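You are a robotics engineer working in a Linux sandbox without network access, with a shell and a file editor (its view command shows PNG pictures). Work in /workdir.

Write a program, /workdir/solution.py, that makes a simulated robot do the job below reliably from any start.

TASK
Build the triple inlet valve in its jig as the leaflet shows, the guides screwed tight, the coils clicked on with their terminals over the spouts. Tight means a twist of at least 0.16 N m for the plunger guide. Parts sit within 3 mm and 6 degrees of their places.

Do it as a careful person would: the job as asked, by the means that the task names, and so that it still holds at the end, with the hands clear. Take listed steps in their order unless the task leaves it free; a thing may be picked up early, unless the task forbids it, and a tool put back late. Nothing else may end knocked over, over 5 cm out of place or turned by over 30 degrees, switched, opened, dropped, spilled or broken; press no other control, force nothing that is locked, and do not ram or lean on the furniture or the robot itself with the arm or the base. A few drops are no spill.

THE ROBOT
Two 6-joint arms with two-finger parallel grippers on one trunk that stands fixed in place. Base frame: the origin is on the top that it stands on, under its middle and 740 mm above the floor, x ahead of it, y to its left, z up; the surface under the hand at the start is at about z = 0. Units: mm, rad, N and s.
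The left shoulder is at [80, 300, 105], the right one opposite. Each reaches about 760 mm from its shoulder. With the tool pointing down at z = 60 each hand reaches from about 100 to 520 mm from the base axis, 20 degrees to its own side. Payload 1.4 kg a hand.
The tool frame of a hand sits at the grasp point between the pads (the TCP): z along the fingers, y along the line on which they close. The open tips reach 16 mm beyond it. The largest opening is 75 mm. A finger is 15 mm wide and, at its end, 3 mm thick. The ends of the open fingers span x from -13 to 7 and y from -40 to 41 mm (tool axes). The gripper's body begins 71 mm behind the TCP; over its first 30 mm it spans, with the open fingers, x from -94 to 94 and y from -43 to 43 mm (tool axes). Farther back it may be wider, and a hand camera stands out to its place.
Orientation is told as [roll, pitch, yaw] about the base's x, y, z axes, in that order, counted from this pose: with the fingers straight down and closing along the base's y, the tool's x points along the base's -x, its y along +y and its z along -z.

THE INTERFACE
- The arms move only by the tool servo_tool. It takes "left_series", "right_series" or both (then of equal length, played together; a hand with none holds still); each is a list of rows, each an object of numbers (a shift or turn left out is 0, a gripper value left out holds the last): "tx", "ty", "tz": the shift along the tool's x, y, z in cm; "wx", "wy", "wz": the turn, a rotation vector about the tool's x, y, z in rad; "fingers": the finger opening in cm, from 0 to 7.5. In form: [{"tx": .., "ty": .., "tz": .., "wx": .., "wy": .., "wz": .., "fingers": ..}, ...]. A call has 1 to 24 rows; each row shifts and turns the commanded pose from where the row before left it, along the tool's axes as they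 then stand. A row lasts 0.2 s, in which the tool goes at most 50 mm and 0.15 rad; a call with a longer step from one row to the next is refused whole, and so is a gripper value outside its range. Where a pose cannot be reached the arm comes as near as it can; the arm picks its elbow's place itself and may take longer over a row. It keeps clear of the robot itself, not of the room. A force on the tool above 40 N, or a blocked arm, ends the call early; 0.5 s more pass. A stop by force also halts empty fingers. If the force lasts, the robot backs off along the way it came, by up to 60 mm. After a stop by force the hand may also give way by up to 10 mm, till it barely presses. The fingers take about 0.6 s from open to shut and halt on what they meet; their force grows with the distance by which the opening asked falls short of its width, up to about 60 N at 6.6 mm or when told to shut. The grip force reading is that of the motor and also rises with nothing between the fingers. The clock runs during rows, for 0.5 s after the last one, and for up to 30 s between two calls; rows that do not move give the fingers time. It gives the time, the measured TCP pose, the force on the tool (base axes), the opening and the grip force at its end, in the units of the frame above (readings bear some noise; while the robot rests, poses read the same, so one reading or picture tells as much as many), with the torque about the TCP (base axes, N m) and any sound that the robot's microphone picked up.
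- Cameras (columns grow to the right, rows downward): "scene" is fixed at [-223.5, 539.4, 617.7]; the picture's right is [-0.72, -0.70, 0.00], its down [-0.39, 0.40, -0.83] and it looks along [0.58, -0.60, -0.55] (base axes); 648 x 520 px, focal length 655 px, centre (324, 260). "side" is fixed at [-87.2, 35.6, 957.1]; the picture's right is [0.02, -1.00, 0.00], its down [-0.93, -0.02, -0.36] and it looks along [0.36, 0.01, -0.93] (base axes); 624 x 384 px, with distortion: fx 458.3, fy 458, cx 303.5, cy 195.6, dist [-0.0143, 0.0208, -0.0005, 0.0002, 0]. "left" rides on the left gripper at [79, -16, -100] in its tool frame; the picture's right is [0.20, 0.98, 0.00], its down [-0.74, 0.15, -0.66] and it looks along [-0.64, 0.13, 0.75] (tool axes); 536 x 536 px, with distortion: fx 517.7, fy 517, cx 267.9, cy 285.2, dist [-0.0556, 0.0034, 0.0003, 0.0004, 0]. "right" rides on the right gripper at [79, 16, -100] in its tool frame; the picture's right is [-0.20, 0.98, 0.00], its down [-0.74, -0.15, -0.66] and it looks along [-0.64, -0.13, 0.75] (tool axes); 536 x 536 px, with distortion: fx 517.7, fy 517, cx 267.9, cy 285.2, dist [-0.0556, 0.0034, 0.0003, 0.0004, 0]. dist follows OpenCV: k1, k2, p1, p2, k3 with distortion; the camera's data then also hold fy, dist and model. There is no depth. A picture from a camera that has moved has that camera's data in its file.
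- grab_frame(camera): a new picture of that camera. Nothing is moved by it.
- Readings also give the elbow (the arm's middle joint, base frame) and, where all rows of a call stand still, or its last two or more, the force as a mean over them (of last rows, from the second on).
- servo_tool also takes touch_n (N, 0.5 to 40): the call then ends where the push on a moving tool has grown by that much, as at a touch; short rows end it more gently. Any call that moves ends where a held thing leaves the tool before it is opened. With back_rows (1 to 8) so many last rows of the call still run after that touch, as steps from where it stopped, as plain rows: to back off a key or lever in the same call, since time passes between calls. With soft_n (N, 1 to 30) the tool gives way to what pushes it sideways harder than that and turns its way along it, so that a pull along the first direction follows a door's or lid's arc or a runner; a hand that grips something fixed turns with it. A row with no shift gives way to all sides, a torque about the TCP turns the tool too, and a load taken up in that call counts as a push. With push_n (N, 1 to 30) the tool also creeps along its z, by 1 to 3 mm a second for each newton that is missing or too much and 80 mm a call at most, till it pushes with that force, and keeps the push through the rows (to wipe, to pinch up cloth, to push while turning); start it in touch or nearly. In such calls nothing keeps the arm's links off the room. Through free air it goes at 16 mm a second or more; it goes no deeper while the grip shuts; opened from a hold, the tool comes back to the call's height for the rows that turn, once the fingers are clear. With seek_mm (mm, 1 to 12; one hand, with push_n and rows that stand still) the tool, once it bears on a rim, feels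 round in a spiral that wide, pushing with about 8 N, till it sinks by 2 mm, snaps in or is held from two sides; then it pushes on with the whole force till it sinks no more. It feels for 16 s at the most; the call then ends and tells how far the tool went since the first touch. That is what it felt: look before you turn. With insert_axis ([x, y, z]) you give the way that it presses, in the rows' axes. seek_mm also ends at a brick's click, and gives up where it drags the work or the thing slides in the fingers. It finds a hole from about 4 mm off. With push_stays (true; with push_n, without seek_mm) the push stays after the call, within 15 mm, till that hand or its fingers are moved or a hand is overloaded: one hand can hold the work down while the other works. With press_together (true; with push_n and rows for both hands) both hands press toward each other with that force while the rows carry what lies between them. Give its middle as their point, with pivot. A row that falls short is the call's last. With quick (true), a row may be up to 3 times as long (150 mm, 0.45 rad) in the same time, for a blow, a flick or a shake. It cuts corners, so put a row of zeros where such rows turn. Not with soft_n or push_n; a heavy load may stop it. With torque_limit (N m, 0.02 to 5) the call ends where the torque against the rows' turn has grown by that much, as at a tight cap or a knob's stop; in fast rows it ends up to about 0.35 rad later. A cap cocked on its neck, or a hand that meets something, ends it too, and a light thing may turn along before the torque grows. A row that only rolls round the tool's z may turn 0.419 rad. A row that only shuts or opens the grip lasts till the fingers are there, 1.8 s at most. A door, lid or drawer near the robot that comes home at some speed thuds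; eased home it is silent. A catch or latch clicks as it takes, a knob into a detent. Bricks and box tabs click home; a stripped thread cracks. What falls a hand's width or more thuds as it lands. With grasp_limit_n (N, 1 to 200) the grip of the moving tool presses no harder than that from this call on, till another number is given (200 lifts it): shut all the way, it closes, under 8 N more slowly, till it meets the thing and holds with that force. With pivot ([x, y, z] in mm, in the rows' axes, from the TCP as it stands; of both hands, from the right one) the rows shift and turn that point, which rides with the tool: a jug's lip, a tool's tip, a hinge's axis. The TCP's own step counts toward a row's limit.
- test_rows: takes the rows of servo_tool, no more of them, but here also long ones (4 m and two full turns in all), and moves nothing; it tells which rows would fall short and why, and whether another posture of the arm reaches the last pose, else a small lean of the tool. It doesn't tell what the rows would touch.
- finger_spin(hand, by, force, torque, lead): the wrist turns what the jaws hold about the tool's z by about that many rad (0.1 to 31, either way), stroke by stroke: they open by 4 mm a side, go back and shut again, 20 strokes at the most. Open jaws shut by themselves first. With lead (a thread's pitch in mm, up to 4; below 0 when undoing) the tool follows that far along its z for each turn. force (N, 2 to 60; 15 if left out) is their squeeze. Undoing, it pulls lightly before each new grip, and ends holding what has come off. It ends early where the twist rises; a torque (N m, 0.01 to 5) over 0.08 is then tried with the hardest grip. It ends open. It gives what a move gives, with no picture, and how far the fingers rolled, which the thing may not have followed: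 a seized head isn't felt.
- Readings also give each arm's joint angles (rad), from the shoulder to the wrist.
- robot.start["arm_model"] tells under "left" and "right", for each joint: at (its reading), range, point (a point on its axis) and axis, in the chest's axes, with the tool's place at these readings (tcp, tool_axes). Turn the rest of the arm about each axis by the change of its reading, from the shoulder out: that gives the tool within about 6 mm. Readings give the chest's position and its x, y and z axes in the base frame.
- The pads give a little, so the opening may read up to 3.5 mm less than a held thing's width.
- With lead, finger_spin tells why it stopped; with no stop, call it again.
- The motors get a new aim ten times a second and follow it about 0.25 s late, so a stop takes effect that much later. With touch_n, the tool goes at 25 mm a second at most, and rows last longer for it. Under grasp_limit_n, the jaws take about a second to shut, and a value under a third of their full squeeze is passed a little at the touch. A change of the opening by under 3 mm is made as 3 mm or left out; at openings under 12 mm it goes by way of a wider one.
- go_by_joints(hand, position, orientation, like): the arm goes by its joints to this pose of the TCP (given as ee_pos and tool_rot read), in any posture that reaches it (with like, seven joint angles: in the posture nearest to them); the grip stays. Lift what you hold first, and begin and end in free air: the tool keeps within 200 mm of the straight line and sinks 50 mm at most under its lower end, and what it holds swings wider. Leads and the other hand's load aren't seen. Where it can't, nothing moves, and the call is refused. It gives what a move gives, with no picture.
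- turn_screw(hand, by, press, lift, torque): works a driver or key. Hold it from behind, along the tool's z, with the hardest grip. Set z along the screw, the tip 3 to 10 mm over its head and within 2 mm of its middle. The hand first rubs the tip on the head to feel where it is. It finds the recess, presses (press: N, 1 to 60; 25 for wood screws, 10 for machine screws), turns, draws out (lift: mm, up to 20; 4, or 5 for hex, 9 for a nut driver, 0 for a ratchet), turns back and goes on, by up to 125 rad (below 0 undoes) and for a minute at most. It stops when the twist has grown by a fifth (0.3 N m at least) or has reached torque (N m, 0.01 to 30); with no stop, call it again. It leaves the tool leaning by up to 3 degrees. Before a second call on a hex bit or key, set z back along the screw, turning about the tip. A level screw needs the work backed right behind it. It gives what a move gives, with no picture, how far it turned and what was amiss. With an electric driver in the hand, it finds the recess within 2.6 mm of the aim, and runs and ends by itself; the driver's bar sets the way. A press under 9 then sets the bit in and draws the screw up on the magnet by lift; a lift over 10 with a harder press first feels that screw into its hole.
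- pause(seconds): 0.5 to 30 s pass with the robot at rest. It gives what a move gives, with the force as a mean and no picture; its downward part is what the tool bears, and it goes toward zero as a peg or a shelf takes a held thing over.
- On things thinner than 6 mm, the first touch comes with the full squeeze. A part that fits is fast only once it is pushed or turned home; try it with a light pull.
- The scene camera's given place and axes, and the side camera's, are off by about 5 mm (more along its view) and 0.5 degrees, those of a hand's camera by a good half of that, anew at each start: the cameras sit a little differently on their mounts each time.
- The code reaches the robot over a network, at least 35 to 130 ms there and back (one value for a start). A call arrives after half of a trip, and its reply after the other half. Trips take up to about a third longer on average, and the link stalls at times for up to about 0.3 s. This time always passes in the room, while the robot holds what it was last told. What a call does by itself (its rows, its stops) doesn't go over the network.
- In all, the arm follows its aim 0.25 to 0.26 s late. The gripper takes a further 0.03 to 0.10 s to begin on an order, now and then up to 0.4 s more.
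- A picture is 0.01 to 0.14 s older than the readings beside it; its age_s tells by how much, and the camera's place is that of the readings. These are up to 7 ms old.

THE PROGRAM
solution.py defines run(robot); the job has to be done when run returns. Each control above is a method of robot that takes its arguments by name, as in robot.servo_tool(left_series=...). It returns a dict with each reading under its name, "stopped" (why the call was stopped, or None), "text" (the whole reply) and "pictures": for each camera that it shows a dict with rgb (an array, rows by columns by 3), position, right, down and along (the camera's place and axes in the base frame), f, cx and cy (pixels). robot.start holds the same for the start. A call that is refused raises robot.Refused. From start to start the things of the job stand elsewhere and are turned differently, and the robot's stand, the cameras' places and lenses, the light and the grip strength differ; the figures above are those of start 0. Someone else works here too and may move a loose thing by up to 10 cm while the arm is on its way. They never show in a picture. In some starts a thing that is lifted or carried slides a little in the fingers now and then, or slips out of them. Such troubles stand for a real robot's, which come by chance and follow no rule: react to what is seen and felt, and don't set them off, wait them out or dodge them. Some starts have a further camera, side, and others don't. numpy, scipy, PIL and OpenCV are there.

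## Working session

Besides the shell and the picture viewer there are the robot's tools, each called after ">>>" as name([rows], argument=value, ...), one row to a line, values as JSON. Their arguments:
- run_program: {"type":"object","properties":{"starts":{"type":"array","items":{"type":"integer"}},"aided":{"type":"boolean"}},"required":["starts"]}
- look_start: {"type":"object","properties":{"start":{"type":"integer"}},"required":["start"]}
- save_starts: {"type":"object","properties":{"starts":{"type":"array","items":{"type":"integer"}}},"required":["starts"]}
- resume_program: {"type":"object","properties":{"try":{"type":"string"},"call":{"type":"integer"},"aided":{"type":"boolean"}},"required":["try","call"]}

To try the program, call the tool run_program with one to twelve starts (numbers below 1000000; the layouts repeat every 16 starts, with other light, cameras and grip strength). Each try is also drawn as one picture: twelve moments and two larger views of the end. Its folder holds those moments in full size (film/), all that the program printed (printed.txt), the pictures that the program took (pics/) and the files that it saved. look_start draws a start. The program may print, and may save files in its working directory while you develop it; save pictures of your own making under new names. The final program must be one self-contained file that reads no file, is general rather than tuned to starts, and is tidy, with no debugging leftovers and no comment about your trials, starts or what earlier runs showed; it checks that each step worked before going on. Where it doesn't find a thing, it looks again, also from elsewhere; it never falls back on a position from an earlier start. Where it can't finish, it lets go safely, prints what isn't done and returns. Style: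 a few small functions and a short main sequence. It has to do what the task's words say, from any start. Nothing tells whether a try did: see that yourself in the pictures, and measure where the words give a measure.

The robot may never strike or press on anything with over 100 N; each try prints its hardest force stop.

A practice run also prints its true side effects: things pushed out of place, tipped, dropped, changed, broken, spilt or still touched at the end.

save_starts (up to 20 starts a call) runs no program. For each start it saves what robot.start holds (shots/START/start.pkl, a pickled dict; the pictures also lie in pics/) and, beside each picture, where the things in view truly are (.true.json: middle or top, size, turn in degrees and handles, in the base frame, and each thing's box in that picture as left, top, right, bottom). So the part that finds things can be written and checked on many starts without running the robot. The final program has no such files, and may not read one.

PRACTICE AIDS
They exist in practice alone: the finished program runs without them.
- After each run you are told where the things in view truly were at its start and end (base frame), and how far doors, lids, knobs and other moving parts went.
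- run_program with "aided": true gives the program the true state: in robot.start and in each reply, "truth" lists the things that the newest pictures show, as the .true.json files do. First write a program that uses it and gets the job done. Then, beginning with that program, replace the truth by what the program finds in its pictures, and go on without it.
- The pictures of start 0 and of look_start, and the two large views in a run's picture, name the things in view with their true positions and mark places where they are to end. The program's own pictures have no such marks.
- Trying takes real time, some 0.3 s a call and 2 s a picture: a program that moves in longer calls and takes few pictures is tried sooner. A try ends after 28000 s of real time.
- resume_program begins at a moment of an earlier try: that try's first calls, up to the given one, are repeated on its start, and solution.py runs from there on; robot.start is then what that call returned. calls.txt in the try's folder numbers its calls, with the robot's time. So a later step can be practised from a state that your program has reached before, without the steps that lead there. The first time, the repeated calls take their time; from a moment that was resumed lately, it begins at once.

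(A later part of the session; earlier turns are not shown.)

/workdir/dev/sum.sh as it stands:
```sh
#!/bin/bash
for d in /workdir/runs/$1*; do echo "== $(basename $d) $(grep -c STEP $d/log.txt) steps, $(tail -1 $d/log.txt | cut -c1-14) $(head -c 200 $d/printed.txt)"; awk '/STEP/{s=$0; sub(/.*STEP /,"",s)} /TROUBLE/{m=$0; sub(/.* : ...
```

>>> run_program(starts=[473,474,475,476,477,478,479,480,481,482,483,488])

```text
start 473: the program ran to its end; ended at 1616 s after 825 calls; force stops 0; side effects: none; picture: runs/050_start473/film.png
truly, at the start (base frame, mm): valve body middle [456.0, 186.0, 17.0], turned -20.0 degrees; diaphragm middle [199.0, 27.0, 10.0], turned -116.0 degrees; plunger middle [275.0, -165.0, 20.0], turned -90.0 degrees; diaphragm middle [383.0, -58.0, 10.0], turned 122.0 degrees; plunger middle [315.0, -165.0, 20.0], turned -90.0 degrees; diaphragm middle [418.0, 9.0, 10.0], turned -103.0 degrees; plunger middle [355.0, -165.0, 20.0], turned -90.0 degrees; plunger guide middle [262.0, -380.0, 14.0], turned -96.0 degrees; coil middle [76.0, -64.0, 12.0], turned -6.0 degrees; plunger guide middle [439.0, -102.0, 14.0], turned -127.0 degrees; coil middle [179.0, -197.0, 12.0], turned 88.0 degrees; plunger guide middle [377.0, -281.0, 14.0], turned 129.0 degrees; coil middle [465.0, -164.0, 12.0], turned 1.0 degrees; leaflet middle [646.0, -111.0, 133.0], turned -97.0 degrees
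truly, at the end (base frame, mm): valve body middle [303.0, 0.0, 25.0], turned -90.0 degrees; diaphragm middle [305.0, 0.0, 44.0], turned 166.0 degrees; diaphragm middle [304.0, -55.0, 44.0], turned 147.0 degrees; diaphragm middle [306.0, 55.0, 44.0], turned -124.0 degrees; plunger guide middle [305.0, -55.0, 60.0], turned -112.0 degrees; coil middle [299.0, 55.0, 71.0], turned -91.0 degrees; plunger guide middle [305.0, 55.0, 60.0], turned -33.0 degrees; coil middle [298.0, 0.0, 71.0], turned -90.0 degrees; plunger guide middle [305.0, 0.0, 60.0], turned -55.0 degrees; coil middle [298.0, -55.0, 71.0], turned -91.0 degrees

start 474: the program ran to its end; ended at 1694 s after 901 calls; force stops 0; side effects: none; picture: runs/050_start474/film.png
truly, at the start (base frame, mm): valve body middle [175.0, 102.0, 17.0], turned -165.0 degrees; diaphragm middle [176.0, -20.0, 10.0], turned 155.0 degrees; plunger middle [275.0, -265.0, 20.0], turned -90.0 degrees; diaphragm middle [227.0, 203.0, 10.0], turned -49.0 degrees; plunger middle [315.0, -265.0, 20.0], turned -90.0 degrees; diaphragm middle [365.0, 42.0, 10.0], turned 91.0 degrees; plunger middle [355.0, -265.0, 20.0], turned -90.0 degrees; plunger guide middle [441.0, -12.0, 14.0], turned 8.0 degrees; coil middle [397.0, -195.0, 12.0], turned 155.0 degrees; plunger guide middle [242.0, -143.0, 17.0], turned -48.0 degrees; coil middle [394.0, -361.0, 12.0], turned -23.0 degrees; plunger guide middle [177.0, -356.0, 14.0], turned 25.0 degrees; coil middle [251.0, -493.0, 12.0], turned -70.0 degrees; leaflet middle [661.0, -29.0, 133.0], turned -87.0 degrees
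truly, at the end (base frame, mm): valve body middle [304.0, -100.0, 25.0], turned -90.0 degrees; diaphragm middle [305.0, -99.0, 44.0], turned 120.0 degrees; diaphragm middle [305.0, -154.0, 44.0], turned 157.0 degrees; diaphragm middle [305.0, -45.0, 44.0], turned 77.0 degrees; plunger guide middle [305.0, -100.0, 60.0], turned -130.0 degrees; coil middle [298.0, -155.0, 71.0], turned -91.0 degrees; plunger guide middle [306.0, -45.0, 60.0], turned 143.0 degrees; coil middle [298.0, -100.0, 71.0], turned -91.0 degrees; plunger guide middle [305.0, -155.0, 60.0], turned -1.0 degrees; coil middle [299.0, -45.0, 71.0], turned -90.0 degrees

start 475: the program ran to its end; ended at 1689 s after 880 calls; force stops 0; side effects: none; picture: runs/050_start475/film.png
truly, at the start (base frame, mm): valve body middle [213.0, 186.0, 17.0], turned 142.0 degrees; diaphragm middle [249.0, 53.0, 10.0], turned 89.0 degrees; plunger middle [275.0, -265.0, 20.0], turned -90.0 degrees; diaphragm middle [192.0, 37.0, 10.0], turned -105.0 degrees; plunger middle [315.0, -265.0, 20.0], turned -90.0 degrees; diaphragm middle [374.0, 88.0, 10.0], turned 124.0 degrees; plunger middle [355.0, -265.0, 20.0], turned -90.0 degrees; plunger guide middle [253.0, -459.0, 14.0], turned 14.0 degrees; coil middle [424.0, -542.0, 12.0], turned 26.0 degrees; plunger guide middle [389.0, -58.0, 14.0], turned -171.0 degrees; coil middle [503.0, -325.0, 12.0], turned -110.0 degrees; plunger guide middle [449.0, -175.0, 14.0], turned -96.0 degrees; coil middle [342.0, -383.0, 12.0], turned -3.0 degrees; leaflet middle [642.0, 5.0, 133.0], turned -86.0 degrees
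truly, at the end (base frame, mm): valve body middle [303.0, -100.0, 25.0], turned -90.0 degrees; diaphragm middle [305.0, -45.0, 44.0], turned 74.0 degrees; diaphragm middle [304.0, -100.0, 44.0], turned -145.0 degrees; diaphragm middle [304.0, -155.0, 44.0], turned -65.0 degrees; plunger guide middle [304.0, -155.0, 60.0], turned -179.0 degrees; coil middle [298.0, -100.0, 71.0], turned -91.0 degrees; plunger guide middle [305.0, -45.0, 60.0], turned 158.0 degrees; coil middle [299.0, -45.0, 71.0], turned -90.0 degrees; plunger guide middle [305.0, -100.0, 60.0], turned 141.0 degrees; coil middle [298.0, -155.0, 71.0], turned -91.0 degrees

start 476: the program ran to its end; ended at 1727 s after 851 calls; force stops 0; side effects: none; picture: runs/050_start476/film.png
truly, at the start (base frame, mm): valve body middle [389.0, 187.0, 17.0], turned 88.0 degrees; diaphragm middle [185.0, -125.0, 10.0], turned -138.0 degrees; diaphragm middle [417.0, 49.0, 10.0], turned 75.0 degrees; diaphragm middle [393.0, -24.0, 10.0], turned 110.0 degrees; plunger guide middle [268.0, -537.0, 14.0], turned 114.0 degrees; coil middle [436.0, -383.0, 12.0], turned 27.0 degrees; plunger guide middle [406.0, -171.0, 14.0], turned 161.0 degrees; coil middle [308.0, -485.0, 12.0], turned -75.0 degrees; plunger guide middle [189.0, -251.0, 14.0], turned -91.0 degrees; coil middle [120.0, -465.0, 12.0], turned -116.0 degrees; leaflet middle [626.0, -30.0, 133.0], turned -100.0 degrees
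truly, at the end (base frame, mm): valve body middle [303.0, -101.0, 25.0], turned -90.0 degrees; diaphragm middle [304.0, -101.0, 44.0], turned -160.0 degrees; diaphragm middle [304.0, -46.0, 44.0], turned 55.0 degrees; diaphragm middle [304.0, -155.0, 44.0], turned 140.0 degrees; plunger guide middle [304.0, -101.0, 60.0], turned 87.0 degrees; coil middle [298.0, -156.0, 71.0], turned -90.0 degrees; plunger guide middle [305.0, -46.0, 60.0], turned -41.0 degrees; coil middle [298.0, -101.0, 71.0], turned -90.0 degrees; plunger guide middle [304.0, -156.0, 60.0], turned -153.0 degrees; coil middle [298.0, -46.0, 71.0], turned -90.0 degrees

start 477: the program ran to its end; ended at 1709 s after 907 calls; force stops 0; side effects: none; picture: runs/050_start477/film.png
truly, at the start (base frame, mm): valve body middle [164.0, -84.0, 17.0], turned 139.0 degrees; diaphragm middle [306.0, 86.0, 10.0], turned -129.0 degrees; plunger middle [275.0, -215.0, 20.0], turned -90.0 degrees; diaphragm middle [379.0, 308.0, 10.0], turned -48.0 degrees; plunger middle [315.0, -215.0, 20.0], turned -90.0 degrees; diaphragm middle [459.0, -143.0, 10.0], turned 169.0 degrees; plunger middle [355.0, -215.0, 20.0], turned -90.0 degrees; plunger guide middle [575.0, -315.0, 14.0], turned -26.0 degrees; coil middle [458.0, -309.0, 12.0], turned 98.0 degrees; plunger guide middle [381.0, -69.0, 14.0], turned 156.0 degrees; coil middle [279.0, -284.0, 12.0], turned -90.0 degrees; plunger guide middle [307.0, -435.0, 14.0], turned 156.0 degrees; coil middle [453.0, -189.0, 12.0], turned -91.0 degrees; leaflet middle [618.0, -20.0, 133.0], turned -94.0 degrees
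truly, at the end (base frame, mm): valve body middle [303.0, -50.0, 25.0], turned -90.0 degrees; diaphragm middle [304.0, -105.0, 44.0], turned 157.0 degrees; diaphragm middle [305.0, 5.0, 44.0], turned -30.0 degrees; diaphragm middle [304.0, -50.0, 44.0], turned 149.0 degrees; plunger guide middle [305.0, 5.0, 60.0], turned -130.0 degrees; coil middle [298.0, -105.0, 71.0], turned -90.0 degrees; plunger guide middle [304.0, -105.0, 60.0], turned 101.0 degrees; coil middle [298.0, -50.0, 71.0], turned -90.0 degrees; plunger guide middle [305.0, -50.0, 60.0], turned -66.0 degrees; coil middle [298.0, 5.0, 71.0], turned -90.0 degrees

start 478: the program ran to its end; ended at 1894 s after 1008 calls; force stops 0; side effects: none; picture: runs/050_start478/film.png
truly, at the start (base frame, mm): valve body middle [188.0, 391.0, 17.0], turned 11.0 degrees; diaphragm middle [375.0, 394.0, 10.0], turned -174.0 degrees; plunger middle [275.0, 35.0, 20.0], turned -90.0 degrees; diaphragm middle [222.0, 554.0, 10.0], turned 121.0 degrees; plunger middle [315.0, 35.0, 20.0], turned -90.0 degrees; diaphragm middle [316.0, 553.0, 10.0], turned 73.0 degrees; plunger middle [355.0, 35.0, 20.0], turned -90.0 degrees; plunger guide middle [81.0, 95.0, 14.0], turned 116.0 degrees; coil middle [200.0, 124.0, 12.0], turned -126.0 degrees; plunger guide middle [178.0, -16.0, 14.0], turned 154.0 degrees; coil middle [456.0, -55.0, 12.0], turned -175.0 degrees; plunger guide middle [98.0, -29.0, 14.0], turned -41.0 degrees; coil middle [320.0, -142.0, 12.0], turned 77.0 degrees; leaflet middle [554.0, 214.0, 133.0], turned -91.0 degrees
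truly, at the end (base frame, mm): valve body middle [303.0, 199.0, 25.0], turned -90.0 degrees; diaphragm middle [304.0, 144.0, 44.0], turned 142.0 degrees; diaphragm middle [304.0, 199.0, 44.0], turned 49.0 degrees; diaphragm middle [305.0, 254.0, 44.0], turned 10.0 degrees; plunger middle [304.0, 254.0, 59.0], turned -106.0 degrees; plunger guide middle [305.0, 199.0, 60.0], turned 145.0 degrees; coil middle [298.0, 144.0, 71.0], turned -91.0 degrees; plunger guide middle [304.0, 144.0, 60.0], turned -122.0 degrees; coil middle [298.0, 199.0, 71.0], turned -90.0 degrees; plunger guide middle [305.0, 254.0, 60.0], turned -51.0 degrees; coil middle [298.0, 254.0, 71.0], turned -90.0 degrees; leaflet middle [554.0, 214.0, 133.0], turned -91.0 degrees

start 479: the program ran to its end; ended at 1707 s after 895 calls; force stops 0; side effects: none; picture: runs/050_start479/film.png
truly, at the start (base frame, mm): valve body middle [345.0, 313.0, 17.0], turned -78.0 degrees; diaphragm middle [455.0, 171.0, 10.0], turned 167.0 degrees; plunger middle [275.0, -165.0, 20.0], turned -90.0 degrees; diaphragm middle [512.0, 310.0, 10.0], turned 180.0 degrees; plunger middle [315.0, -165.0, 20.0], turned -90.0 degrees; diaphragm middle [444.0, -29.0, 10.0], turned -174.0 degrees; plunger middle [355.0, -165.0, 20.0], turned -90.0 degrees; plunger guide middle [508.0, -277.0, 14.0], turned 140.0 degrees; coil middle [484.0, -112.0, 12.0], turned -170.0 degrees; plunger guide middle [361.0, -303.0, 14.0], turned -36.0 degrees; coil middle [242.0, -392.0, 12.0], turned 17.0 degrees; plunger guide middle [452.0, 92.0, 14.0], turned -62.0 degrees; coil middle [203.0, -254.0, 12.0], turned -65.0 degrees; leaflet middle [629.0, 52.0, 133.0], turned -91.0 degrees
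truly, at the end (base frame, mm): valve body middle [304.0, 1.0, 25.0], turned -90.0 degrees; diaphragm middle [305.0, 0.0, 44.0], turned 137.0 degrees; diaphragm middle [305.0, -55.0, 44.0], turned 59.0 degrees; diaphragm middle [306.0, 55.0, 44.0], turned -145.0 degrees; plunger guide middle [306.0, 56.0, 60.0], turned 177.0 degrees; coil middle [298.0, 1.0, 71.0], turned -90.0 degrees; plunger guide middle [305.0, -54.0, 60.0], turned 150.0 degrees; coil middle [298.0, -54.0, 71.0], turned -90.0 degrees; plunger guide middle [305.0, 1.0, 60.0], turned -10.0 degrees; coil middle [299.0, 56.0, 71.0], turned -90.0 degrees

start 480: the program ran to its end; ended at 1712 s after 943 calls; force stops 0; side effects: none; picture: runs/050_start480/film.png
truly, at the start (base frame, mm): valve body middle [411.0, 148.0, 17.0], turned 88.0 degrees; diaphragm middle [306.0, 261.0, 10.0], turned 57.0 degrees; plunger middle [225.0, -215.0, 20.0], turned -90.0 degrees; diaphragm middle [341.0, 316.0, 10.0], turned 179.0 degrees; plunger middle [265.0, -215.0, 20.0], turned -90.0 degrees; diaphragm middle [85.0, -32.0, 10.0], turned 27.0 degrees; plunger guide middle [2.0, -111.0, 14.0], turned 14.0 degrees; coil middle [375.0, -294.0, 12.0], turned 89.0 degrees; plunger guide middle [343.0, 16.0, 14.0], turned -43.0 degrees; coil middle [105.0, -134.0, 12.0], turned -143.0 degrees; plunger guide middle [148.0, -72.0, 14.0], turned -95.0 degrees; coil middle [253.0, -328.0, 12.0], turned 144.0 degrees; leaflet middle [601.0, -79.0, 133.0], turned -91.0 degrees
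truly, at the end (base frame, mm): valve body middle [254.0, -50.0, 25.0], turned -90.0 degrees; diaphragm middle [254.0, -105.0, 44.0], turned 23.0 degrees; diaphragm middle [255.0, -50.0, 44.0], turned -153.0 degrees; diaphragm middle [256.0, 5.0, 44.0], turned 34.0 degrees; plunger guide middle [255.0, -105.0, 60.0], turned -87.0 degrees; coil middle [248.0, -50.0, 71.0], turned -90.0 degrees; plunger guide middle [256.0, 5.0, 60.0], turned 180.0 degrees; coil middle [248.0, -105.0, 71.0], turned -91.0 degrees; plunger guide middle [255.0, -50.0, 60.0], turned -141.0 degrees; coil middle [249.0, 5.0, 71.0], turned -91.0 degrees

start 481: the program ran to its end; ended at 1615 s after 854 calls; force stops 0; side effects: none; picture: runs/050_start481/film.png
truly, at the start (base frame, mm): valve body middle [213.0, 341.0, 17.0], turned 176.0 degrees; diaphragm middle [160.0, 54.0, 10.0], turned 157.0 degrees; plunger middle [225.0, -115.0, 20.0], turned -90.0 degrees; diaphragm middle [161.0, 191.0, 10.0], turned 148.0 degrees; plunger middle [265.0, -115.0, 20.0], turned -90.0 degrees; diaphragm middle [346.0, 209.0, 10.0], turned 108.0 degrees; plunger guide middle [253.0, -305.0, 14.0], turned 159.0 degrees; coil middle [424.0, -236.0, 12.0], turned 140.0 degrees; plunger guide middle [358.0, -185.0, 14.0], turned -86.0 degrees; coil middle [380.0, -74.0, 12.0], turned -40.0 degrees; plunger guide middle [409.0, 20.0, 14.0], turned 10.0 degrees; coil middle [58.0, -123.0, 12.0], turned 149.0 degrees; leaflet middle [569.0, 158.0, 133.0], turned -82.0 degrees
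truly, at the end (base frame, mm): valve body middle [253.0, 50.0, 25.0], turned -90.0 degrees; diaphragm middle [254.0, 105.0, 44.0], turned -171.0 degrees; diaphragm middle [254.0, -5.0, 44.0], turned 85.0 degrees; diaphragm middle [254.0, 50.0, 44.0], turned 72.0 degrees; plunger guide middle [254.0, 105.0, 60.0], turned 170.0 degrees; coil middle [247.0, 105.0, 71.0], turned -90.0 degrees; plunger guide middle [254.0, -5.0, 60.0], turned 167.0 degrees; coil middle [247.0, -5.0, 71.0], turned -90.0 degrees; plunger guide middle [254.0, 50.0, 60.0], turned -65.0 degrees; coil middle [247.0, 50.0, 71.0], turned -90.0 degrees

start 482: the program ran to its end; ended at 1636 s after 843 calls; force stops 0; side effects: none; picture: runs/050_start482/film.png
truly, at the start (base frame, mm): valve body middle [423.0, 353.0, 17.0], turned -105.0 degrees; diaphragm middle [283.0, 233.0, 10.0], turned 108.0 degrees; diaphragm middle [403.0, 176.0, 10.0], turned 159.0 degrees; diaphragm middle [96.0, 35.0, 10.0], turned -30.0 degrees; plunger guide middle [376.0, -94.0, 14.0], turned 155.0 degrees; coil middle [148.0, -60.0, 12.0], turned -132.0 degrees; plunger guide middle [182.0, 97.0, 14.0], turned 102.0 degrees; coil middle [36.0, -130.0, 12.0], turned -119.0 degrees; plunger guide middle [348.0, -340.0, 14.0], turned 142.0 degrees; coil middle [456.0, -48.0, 12.0], turned -155.0 degrees; leaflet middle [619.0, 65.0, 133.0], turned -91.0 degrees
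truly, at the end (base frame, mm): valve body middle [254.0, 50.0, 25.0], turned -91.0 degrees; diaphragm middle [254.0, 50.0, 44.0], turned 84.0 degrees; diaphragm middle [255.0, 105.0, 44.0], turned 128.0 degrees; diaphragm middle [254.0, -5.0, 44.0], turned -55.0 degrees; plunger guide middle [255.0, 50.0, 60.0], turned 42.0 degrees; coil middle [248.0, 50.0, 71.0], turned -91.0 degrees; plunger guide middle [256.0, 105.0, 60.0], turned 52.0 degrees; coil middle [248.0, -5.0, 71.0], turned -91.0 degrees; plunger guide middle [255.0, -5.0, 60.0], turned -111.0 degrees; coil middle [249.0, 105.0, 71.0], turned -92.0 degrees

start 483: the program ran to its end; ended at 1654 s after 878 calls; force stops 0; side effects: none; picture: runs/050_start483/film.png
truly, at the start (base frame, mm): valve body middle [213.0, 322.0, 17.0], turned -136.0 degrees; diaphragm middle [413.0, 40.0, 10.0], turned 57.0 degrees; diaphragm middle [429.0, -25.0, 10.0], turned 20.0 degrees; diaphragm middle [344.0, 202.0, 10.0], turned -14.0 degrees; plunger middle [355.0, -265.0, 20.0], turned -90.0 degrees; plunger guide middle [184.0, -193.0, 14.0], turned -146.0 degrees; coil middle [258.0, -346.0, 12.0], turned -125.0 degrees; plunger guide middle [210.0, 14.0, 14.0], turned -159.0 degrees; coil middle [476.0, -351.0, 12.0], turned -16.0 degrees; plunger guide middle [443.0, -500.0, 14.0], turned 111.0 degrees; coil middle [422.0, -102.0, 12.0], turned -100.0 degrees; leaflet middle [623.0, -166.0, 133.0], turned -86.0 degrees
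truly, at the end (base frame, mm): valve body middle [303.0, -100.0, 25.0], turned -90.0 degrees; diaphragm middle [304.0, -155.0, 44.0], turned -79.0 degrees; diaphragm middle [304.0, -100.0, 44.0], turned -68.0 degrees; diaphragm middle [304.0, -45.0, 44.0], turned -52.0 degrees; plunger guide middle [304.0, -45.0, 60.0], turned -33.0 degrees; coil middle [298.0, -100.0, 71.0], turned -90.0 degrees; plunger guide middle [304.0, -100.0, 60.0], turned 155.0 degrees; coil middle [297.0, -155.0, 71.0], turned -90.0 degrees; plunger guide middle [304.0, -155.0, 60.0], turned 96.0 degrees; coil middle [298.0, -45.0, 71.0], turned -90.0 degrees

start 488: the program ran to its end; ended at 706 s after 610 calls; force stops 0; side effects: none; picture: runs/050_start488/film.png
truly, at the start (base frame, mm): valve body middle [30.0, 473.0, 17.0], turned 152.0 degrees; diaphragm middle [316.0, 237.0, 10.0], turned 172.0 degrees; diaphragm middle [5.0, 228.0, 10.0], turned 106.0 degrees; diaphragm middle [302.0, 300.0, 10.0], turned 43.0 degrees; plunger guide middle [457.0, -153.0, 14.0], turned -46.0 degrees; coil middle [113.0, -3.0, 12.0], turned -141.0 degrees; plunger guide middle [370.0, -190.0, 14.0], turned -49.0 degrees; coil middle [321.0, -31.0, 12.0], turned -39.0 degrees; plunger guide middle [134.0, -115.0, 14.0], turned -140.0 degrees; coil middle [316.0, 150.0, 12.0], turned 24.0 degrees; leaflet middle [466.0, 283.0, 133.0], turned -91.0 degrees
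truly, at the end (base frame, mm): valve body middle [204.0, 200.0, 25.0], turned -90.0 degrees; diaphragm middle [205.0, 199.0, 44.0], turned -142.0 degrees; diaphragm middle [2.0, 231.0, 10.0], turned 107.0 degrees; diaphragm middle [206.0, 144.0, 44.0], turned 69.0 degrees; plunger guide middle [457.0, -153.0, 14.0], turned -46.0 degrees; coil middle [113.0, -3.0, 12.0], turned -141.0 degrees; plunger guide middle [370.0, -190.0, 14.0], turned -49.0 degrees; coil middle [321.0, -31.0, 12.0], turned -39.0 degrees; plunger guide middle [134.0, -115.0, 14.0], turned -140.0 degrees; coil middle [316.0, 150.0, 12.0], turned 24.0 degrees; leaflet middle [466.0, 283.0, 133.0], turned -91.0 degrees
Stopped, as the arm was stopped on its way. Not done: put in the left diaphragm; put in the right plunger; put in the middle plunger; put in the left plunger; set on the right guide; screw the right guide tight; set on the middle guide; screw the middle guide tight; set on the left guide; screw the left guide tight; click on the right coil; click on the middle coil; click on the left coil
```

```bash
cd /workdir && dev/sum.sh 050 14 | cut -c1-170; cat dev/l8.sh
```

```text
== 050_start473 16 steps, [ 825  2210s]  
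[ 694  1947s] fit_coil (0.0,) :: the coil is not where it was
[ 757  2069s] fit_coil (55.0,) >> servo_tool {} stopped in row 6 (left hand): the held thing left the tool; the commanded pose is now the measured one stopped in row 6 (l
[ 757  2069s] fit_coil (55.0,) :: the arm was stopped on its way
== 050_start474 16 steps, [ 901  2289s]  
[ 771  2010s] fit_coil (-55.0,) >> servo_tool {} stopped in row 7 (right hand): the held thing left the tool; the commanded pose is now the measured one stopped in row 7 
[ 771  2010s] fit_coil (-55.0,) :: the hand could not go where it should
== 050_start475 16 steps, [ 880  2302s]  
[ 144   347s] fit_diaphragm (-55.0,) :: the diaphragm is not where it was
== 050_start476 16 steps, [ 851  2365s]  
[ 149   368s] fit_diaphragm (0.0,) :: the diaphragm is not where it was
== 050_start477 16 steps, [ 907  2213s]  
== 050_start478 16 steps, [1008  2554s]  
[ 837  2228s] fit_coil (0.0,) :: the coil is not where it was
== 050_start479 16 steps, [ 895  2267s]  
[ 607  1587s] fit_guide (55.0,) :: the plunger guide is not where it was
== 050_start480 16 steps, [ 943  2277s]  
[ 118   300s] fit_diaphragm (-55.0,) :: the diaphragm is not where it was
== 050_start481 16 steps, [ 854  2132s]  
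[ 788  1994s] fit_coil (55.0,) :: the coil is not where it was
== 050_start482 16 steps, [ 843  2144s]  
[ 688  1848s] fit_coil (-55.0,) :: the coil is not where it was
== 050_start483 16 steps, [ 878  2177s]  
== 050_start488 4 steps, [ 609   870s]  Stopped, as the arm was stopped on its way. Not done: put in the left diaphragm; put in the right plunger; put in the middle plung
[ 270   498s] fit_diaphragm (55.0,) :: there is no free way for the arm
[ 290   557s] fit_diaphragm (55.0,) :: there is no free way for the arm
[ 315   609s] fit_diaphragm (55.0,) >> servo_tool {} None right hand out of reach, approached as far as the arm can: row 1 (row 1: the arm would meet the robot's body; sh
[ 320   612s] fit_diaphragm (55.0,) >> servo_tool {} None right hand out of reach, approached as far as the arm can: row 3 (row 3: the arm would meet the robot's body; sh
[ 321   612s] fit_diaphragm (55.0,) :: the hand could not go where it should
[ 349   640s] fit_diaphragm (55.0,) :: there is no free way for the arm
[ 375   656s] fit_diaphragm (55.0,) :: there is no free way for the arm
[ 397   678s] fit_diaphragm (55.0,) :: there is no free way for the arm
[ 424   698s] fit_diaphragm (55.0,) :: there is no free way for the arm
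[ 450   720s] fit_diaphragm (55.0,) :: there is no free way for the arm
[ 470   736s] fit_diaphragm (55.0,) :: there is no free way for the arm
[ 487   758s] fit_diaphragm (55.0,) >> servo_tool {} None right hand out of reach, approached as far as the arm can: row 9 (row 9: the arm would meet the robot's body; sh
[ 488   758s] fit_diaphragm (55.0,) :: the arm was stopped on its way
[ 519   784s] fit_diaphragm (55.0,) :: there is no free way for the arm
for s in $2; do echo == $s; awk '/STEP fit_diaphragm \(55/{on=1} /STEP fit_plunger/{on=0} on' runs/$1_start$s/log.txt | sed 's/^\[[^]]*\] *//' | awk '/^pick/{printf "\n%s %s %s:",$2,$4,$5} /^test_rows/{k=$0; sub(/; short.*/,"",k); sub(/test_rows +/,"",k); sub(/: the arm would meet the /,"",k); sub(/robot.s body/,"b",k); sub(/other arm/,"o",k); printf " %s",k} /^see diaph/{printf " SEE"} /^glide/{printf " G"} /out of reach/{printf " OOR"} /^close_on/{printf " CLOSE"} /^insert/{printf " INSERT"} /^set_down/{printf " SETDOWN"}' | cut -c1-${4:-100} | head -${3:-9}; echo; done
```

View /workdir/runs/050_start488/film.png

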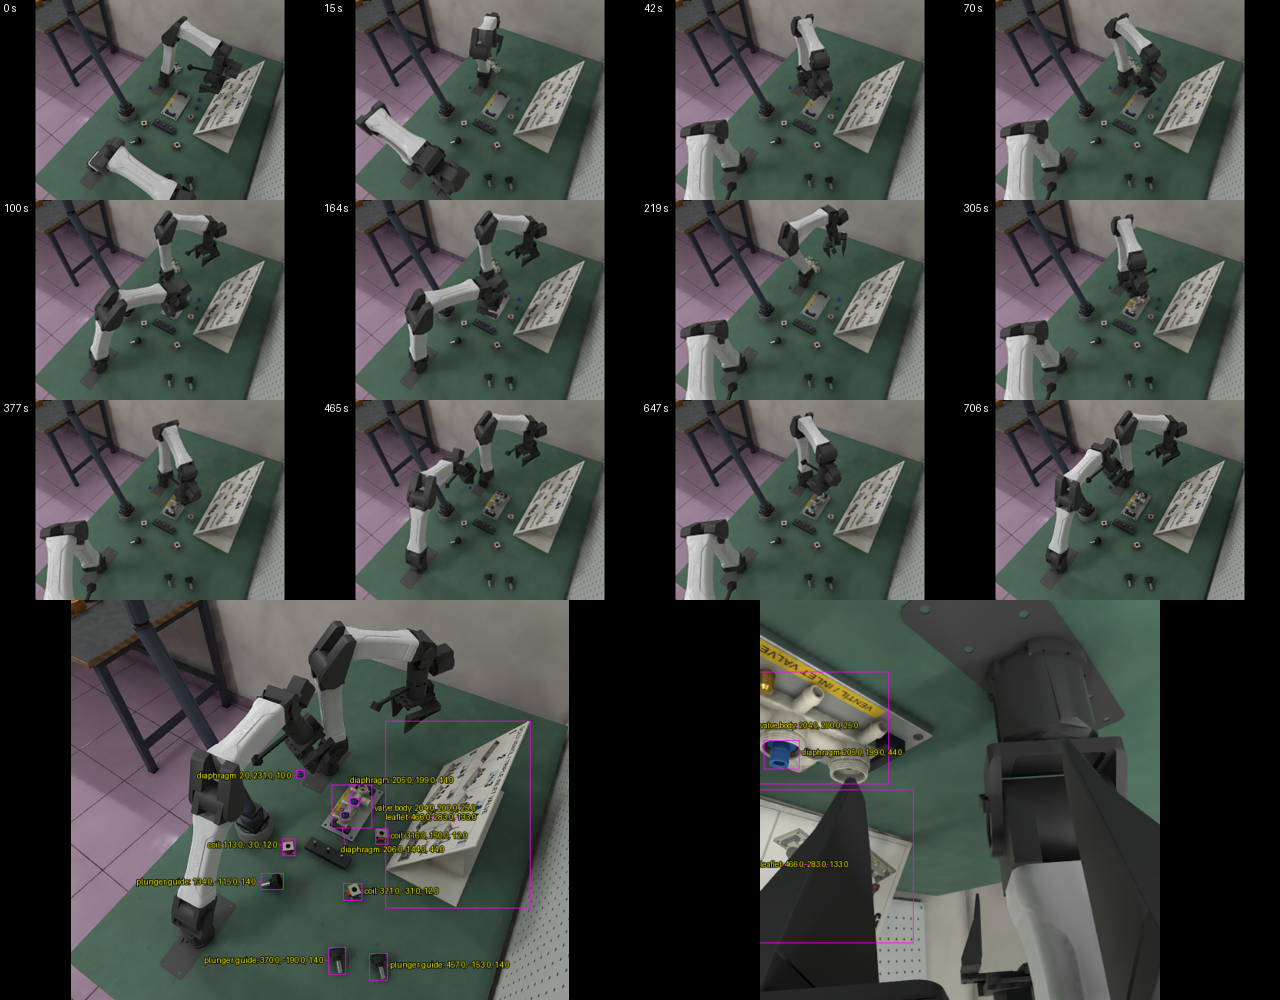

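```bash
cd /workdir && bash dev/l8.sh 050 "488" 40 260; awk '/STEP fit_diaphragm \(55/{on=1} on' runs/050_start488/log.txt | cut -c1-220 | head -90
```

```text
== 488

left 3. 229.: 19b ok 20b 19b 18b 21b 20b ok ok
right 3. 229.: 17b 19b 9o 16b 16b 17b 17b 17b 17b 17b 19b 13o
right 3. 229.: 9o ok ok ok ok SEE ok G SEE ok ok ok ok OOR 1b 1b 3b OOR ok ok ok ok
left 2. 229.: 19b 17b 17b 16b 16b 16b ok 17b ok 19b 19b 16b ok 19b ok 18b ok ok ok
left 2. 229.: 16b ok 16b 16b 15b ok 15b ok 15b 14b ok 18b ok 16b ok 16b 15b 14b ok ok ok
left 2. 229.: 18b 18b 18b ok 16b 16b 18b ok 10b 18b 18b 18b 18b 18b ok
left 2. 229.: 18b ok 15b ok 16b ok 18b ok 16b 16b 16b ok 16b ok 16b ok 16b ok 18b 18b ok
right 2. 229.: 8o 22o 8o 22o 24b ok 23b 24b 11o 11o 23b ok 24b ok 24b ok 24b 24b
left 2. 229.: 18b 18b ok 16b 16b 16b 16b 16b ok 18b 16b 16b ok 18b ok 16b ok ok ok
right 2. 229.: ok ok 9b 9b 9b OOR ok ok ok
left 2. 229.: 16b ok 18b ok 18b 18b ok 18b ok 16b ok 16b 16b ok 18b ok 18b ok 16b ok 16b ok
right 2. 229.: ok ok ok SEE ok G SEE 1b 2b ok G CLOSE SEE 1b ok ok ok 3o 3o 3o OOR 5o 5o ok OOR 1o 1o 1o 1o 1o 1o 1o 1o OOR 1o 1o 1o 1o 1o 1o 1o 1o OOR 1o 1o 1o 1o 1o 1o OOR 1o 1o 1o 1o OOR 1o 1o 1o 1o OOR 1o 1o 1o 1o 1o 1o 1o 1o OOR

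[ 260   484s] STEP fit_diaphragm (55.0,)
[ 260   484s] CHECKPOINT fit_diaphragm
[ 260   484s] find_parts
[ 260   484s] confirm valve body@[202. 200.  25.]
[ 262   487s]    see jig ok s=0.73  (-0.4 -0.3 -0.2 -0.2 0.1 0.1)
[ 262   488s]    see valve bod ok s=0.72  (0.1 0.1 0.0 0.0 -0.0 -0.0)
[ 262   488s]     offset [0. 0. 0.] yaw -0.0
[ 262   488s] fetch diaphragm@[  3. 229.  10.]
[ 262   489s]  pick left diaphragm@[  3. 229.  10.]
[ 262   489s]   reach_for left diaphragm@[  3. 229.  10.]
[ 263   490s]      fingers 27.0 -> 27.4 0.1 crept [ 0.25 -0.43  0.07]
[ 264   492s]       test_rows  19: the arm would meet the robot's body; short by 5.0 mm and 0.017 rad; no
[ 265   492s]       test_rows ok
[ 266   494s]       test_rows  20: the arm would meet the robot's body; short by 6.0 mm and 0.0 rad; no c
[ 267   494s]       test_rows  19: the arm would meet the robot's body; short by 5.0 mm and 0.017 rad; no
[ 268   495s]       test_rows  18: the arm would meet the robot's body; short by 3.0 mm and 0.017 rad; no
[ 269   497s]       test_rows  21: the arm would meet the robot's body; short by 5.0 mm and 0.0 rad; no c
[ 270   498s]       test_rows  20: the arm would meet the robot's body; short by 7.0 mm and 0.0 rad; no c
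[ 270   498s]    !! TROUBLE in reach_for : there is no free way for the arm
[ 270   498s]   !! TROUBLE in pick : there is no free way for the arm
[ 270   498s]  !! TROUBLE in fetch : there is no free way for the arm
[ 270   498s] free_hands
[ 272   509s]    fingers 75 -> 75.1 0.1 crept [ 0.27 -0.17  0.05]
[ 272   509s] find_parts
[ 272   509s] confirm valve body@[202. 200.  25.]
[ 273   509s]     test_rows ok
[ 274   510s]     test_rows ok
[ 276   521s]    see jig ok s=0.87  (0.2 -0.8 -0.1 -0.1 -0.1 -0.1)
[ 276   521s]    see valve bod ok s=0.68  (-0.3 0.2 0.3 -0.1 0.0 0.0)
[ 276   521s]     offset [0. 0. 0.] yaw -0.0
[ 276   521s] fetch diaphragm@[  3. 229.  10.]
[ 276   521s]  pick right diaphragm@[  3. 229.  10.]
[ 276   521s]   reach_for right diaphragm@[  3. 229.  10.]
[ 277   525s]      fingers 22.5 -> 22.1 0.1 crept [ 0.78 -1.74  1.5 ]
[ 279   540s]       test_rows  17: the arm would meet the robot's body; short by 4.0 mm and 0.0 rad; no c
[ 280   543s]       test_rows  19: the arm would meet the robot's body; short by 8.0 mm and 0.0 rad; no c
[ 281   546s]       test_rows  9: the arm would meet the other arm; short by 8.0 mm and 0.017 rad; no cle
[ 282   547s]       test_rows  16: the arm would meet the robot's body; short by 4.0 mm and 0.0 rad; no c
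[ 283   549s]       test_rows  16: the arm would meet the robot's body; short by 4.0 mm and 0.0 rad; no c
[ 284   550s]       test_rows  17: the arm would meet the robot's body; short by 7.0 mm and 0.0 rad; no c
[ 285   552s]       test_rows  17: the arm would meet the robot's body; short by 8.0 mm and 0.0 rad; no c
[ 286   553s]       test_rows  17: the arm would meet the robot's body; short by 7.0 mm and 0.0 rad; no c
[ 287   554s]       test_rows  17: the arm would meet the robot's body; short by 8.0 mm and 0.0 rad; no c
[ 288   555s]       test_rows  17: the arm would meet the robot's body; short by 8.0 mm and 0.0 rad; no c
[ 289   556s]       test_rows  19: the arm would meet the robot's body; short by 5.0 mm and 0.0 rad; no c
[ 290   557s]       test_rows  13: the arm would meet the other arm; short by 34.0 mm and 0.087 rad; no c
[ 290   557s]    !! TROUBLE in reach_for : there is no free way for the arm
[ 290   557s]   !! TROUBLE in pick : there is no free way for the arm
[ 290   557s]  !! TROUBLE in fetch : there is no free way for the arm
[ 290   557s] free_hands
[ 291   561s]    fingers 75 -> 74.5 0.3 crept [-0.38  0.1   0.01]
[ 291   561s] find_parts
[ 291   561s] confirm valve body@[202. 200.  25.]
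[ 293   573s]    see jig ok s=0.84  (0.3 0.6 -0.0 0.1 -0.1 -0.0)
[ 293   573s]    see valve bod ok s=0.64  (0.1 0.0 0.3 -0.0 -0.0 -0.0)
[ 293   573s]     offset [0. 0. 0.] yaw -0.0
[ 293   573s] fetch diaphragm@[  3. 229.  10.]
[ 293   573s]  pick right diaphragm@[  3. 229.  10.]
[ 293   573s]   reach_for right diaphragm@[  3. 229.  10.]
[ 294   577s]      fingers 20.25 -> 20.2 0.0 crept [ 0.17 -0.21  0.3 ]
[ 296   588s]       test_rows  9: the arm would meet the other arm; short by 18.0 mm and 0.035 rad; no cl
[ 297   589s]       test_rows ok
[ 298   590s]       test_rows ok
[ 299   591s]       test_rows ok
[ 302   600s]       test_rows ok
[ 304   602s]      see diaphragm ok s=0.68  (-0.9 -1.2 -1.1 -0.0 -0.2 0.1)
[ 305   603s]       test_rows ok
[ 306   604s]      glide [ -2. 221.  42.] err (9.1 4.9 28.7 3.1 -2.5 -1.5) F [1.6, -3.5, 8.1]
[ 307   605s]      see diaphragm ok s=0.69  (-1.9 -0.4 -0.7 0.0 -0.1 0.1)
[ 308   605s]       test_rows ok
[ 310   606s]       test_rows ok
[ 312   607s]       test_rows ok
[ 314   609s]       test_rows ok
[ 315   609s]       >> servo_tool {} None right hand out of reach, approached as far as the arm can: row 1 (row 1: the arm would meet the robot's body; short by 5.0 mm and 0.0 rad)
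[ 316   610s]      settle (11.6 5.6 30.3 3.0 -2.4 -1.6) -> (16.4 6.7 32.1 3.8 -2.8 -2.7) 9
[ 317   610s]       test_rows  1: the arm would meet the robot's body; short by 12.0 mm and 0.017 rad; an
[ 318   610s]       test_rows  1: the arm would meet the robot's body; short by 12.0 mm and 0.017 rad; an
[ 319   611s]       test_rows  3: the arm would meet the robot's body; short by 10.0 mm and 0.017 rad; an
[ 320   612s]       >> servo_tool {} None right hand out of reach, approached as far as the arm can: row 3 (row 3: the arm would meet the robot's body; short by 10.0 mm and 0.017 rad)
[ 321   612s]    !! TROUBLE in reach_for : the hand could not go where it should
[ 321   612s]   !! TROUBLE in pick : the hand could not go where it should
[ 321   612s]  !! TROUBLE in fetch : the hand could not go where it should
[ 321   612s] free_hands
[ 322   612s]     test_rows ok
[ 324   615s]    fingers 75 -> 75.1 0.1 crept [ 0.08 -0.51 -0.85]
[ 324   615s] find_parts
[ 324   615s] confirm valve body@[202. 200.  25.]
[ 325   615s]     test_rows ok
[ 326   615s]     test_rows ok
[ 328   616s]     test_rows ok
```

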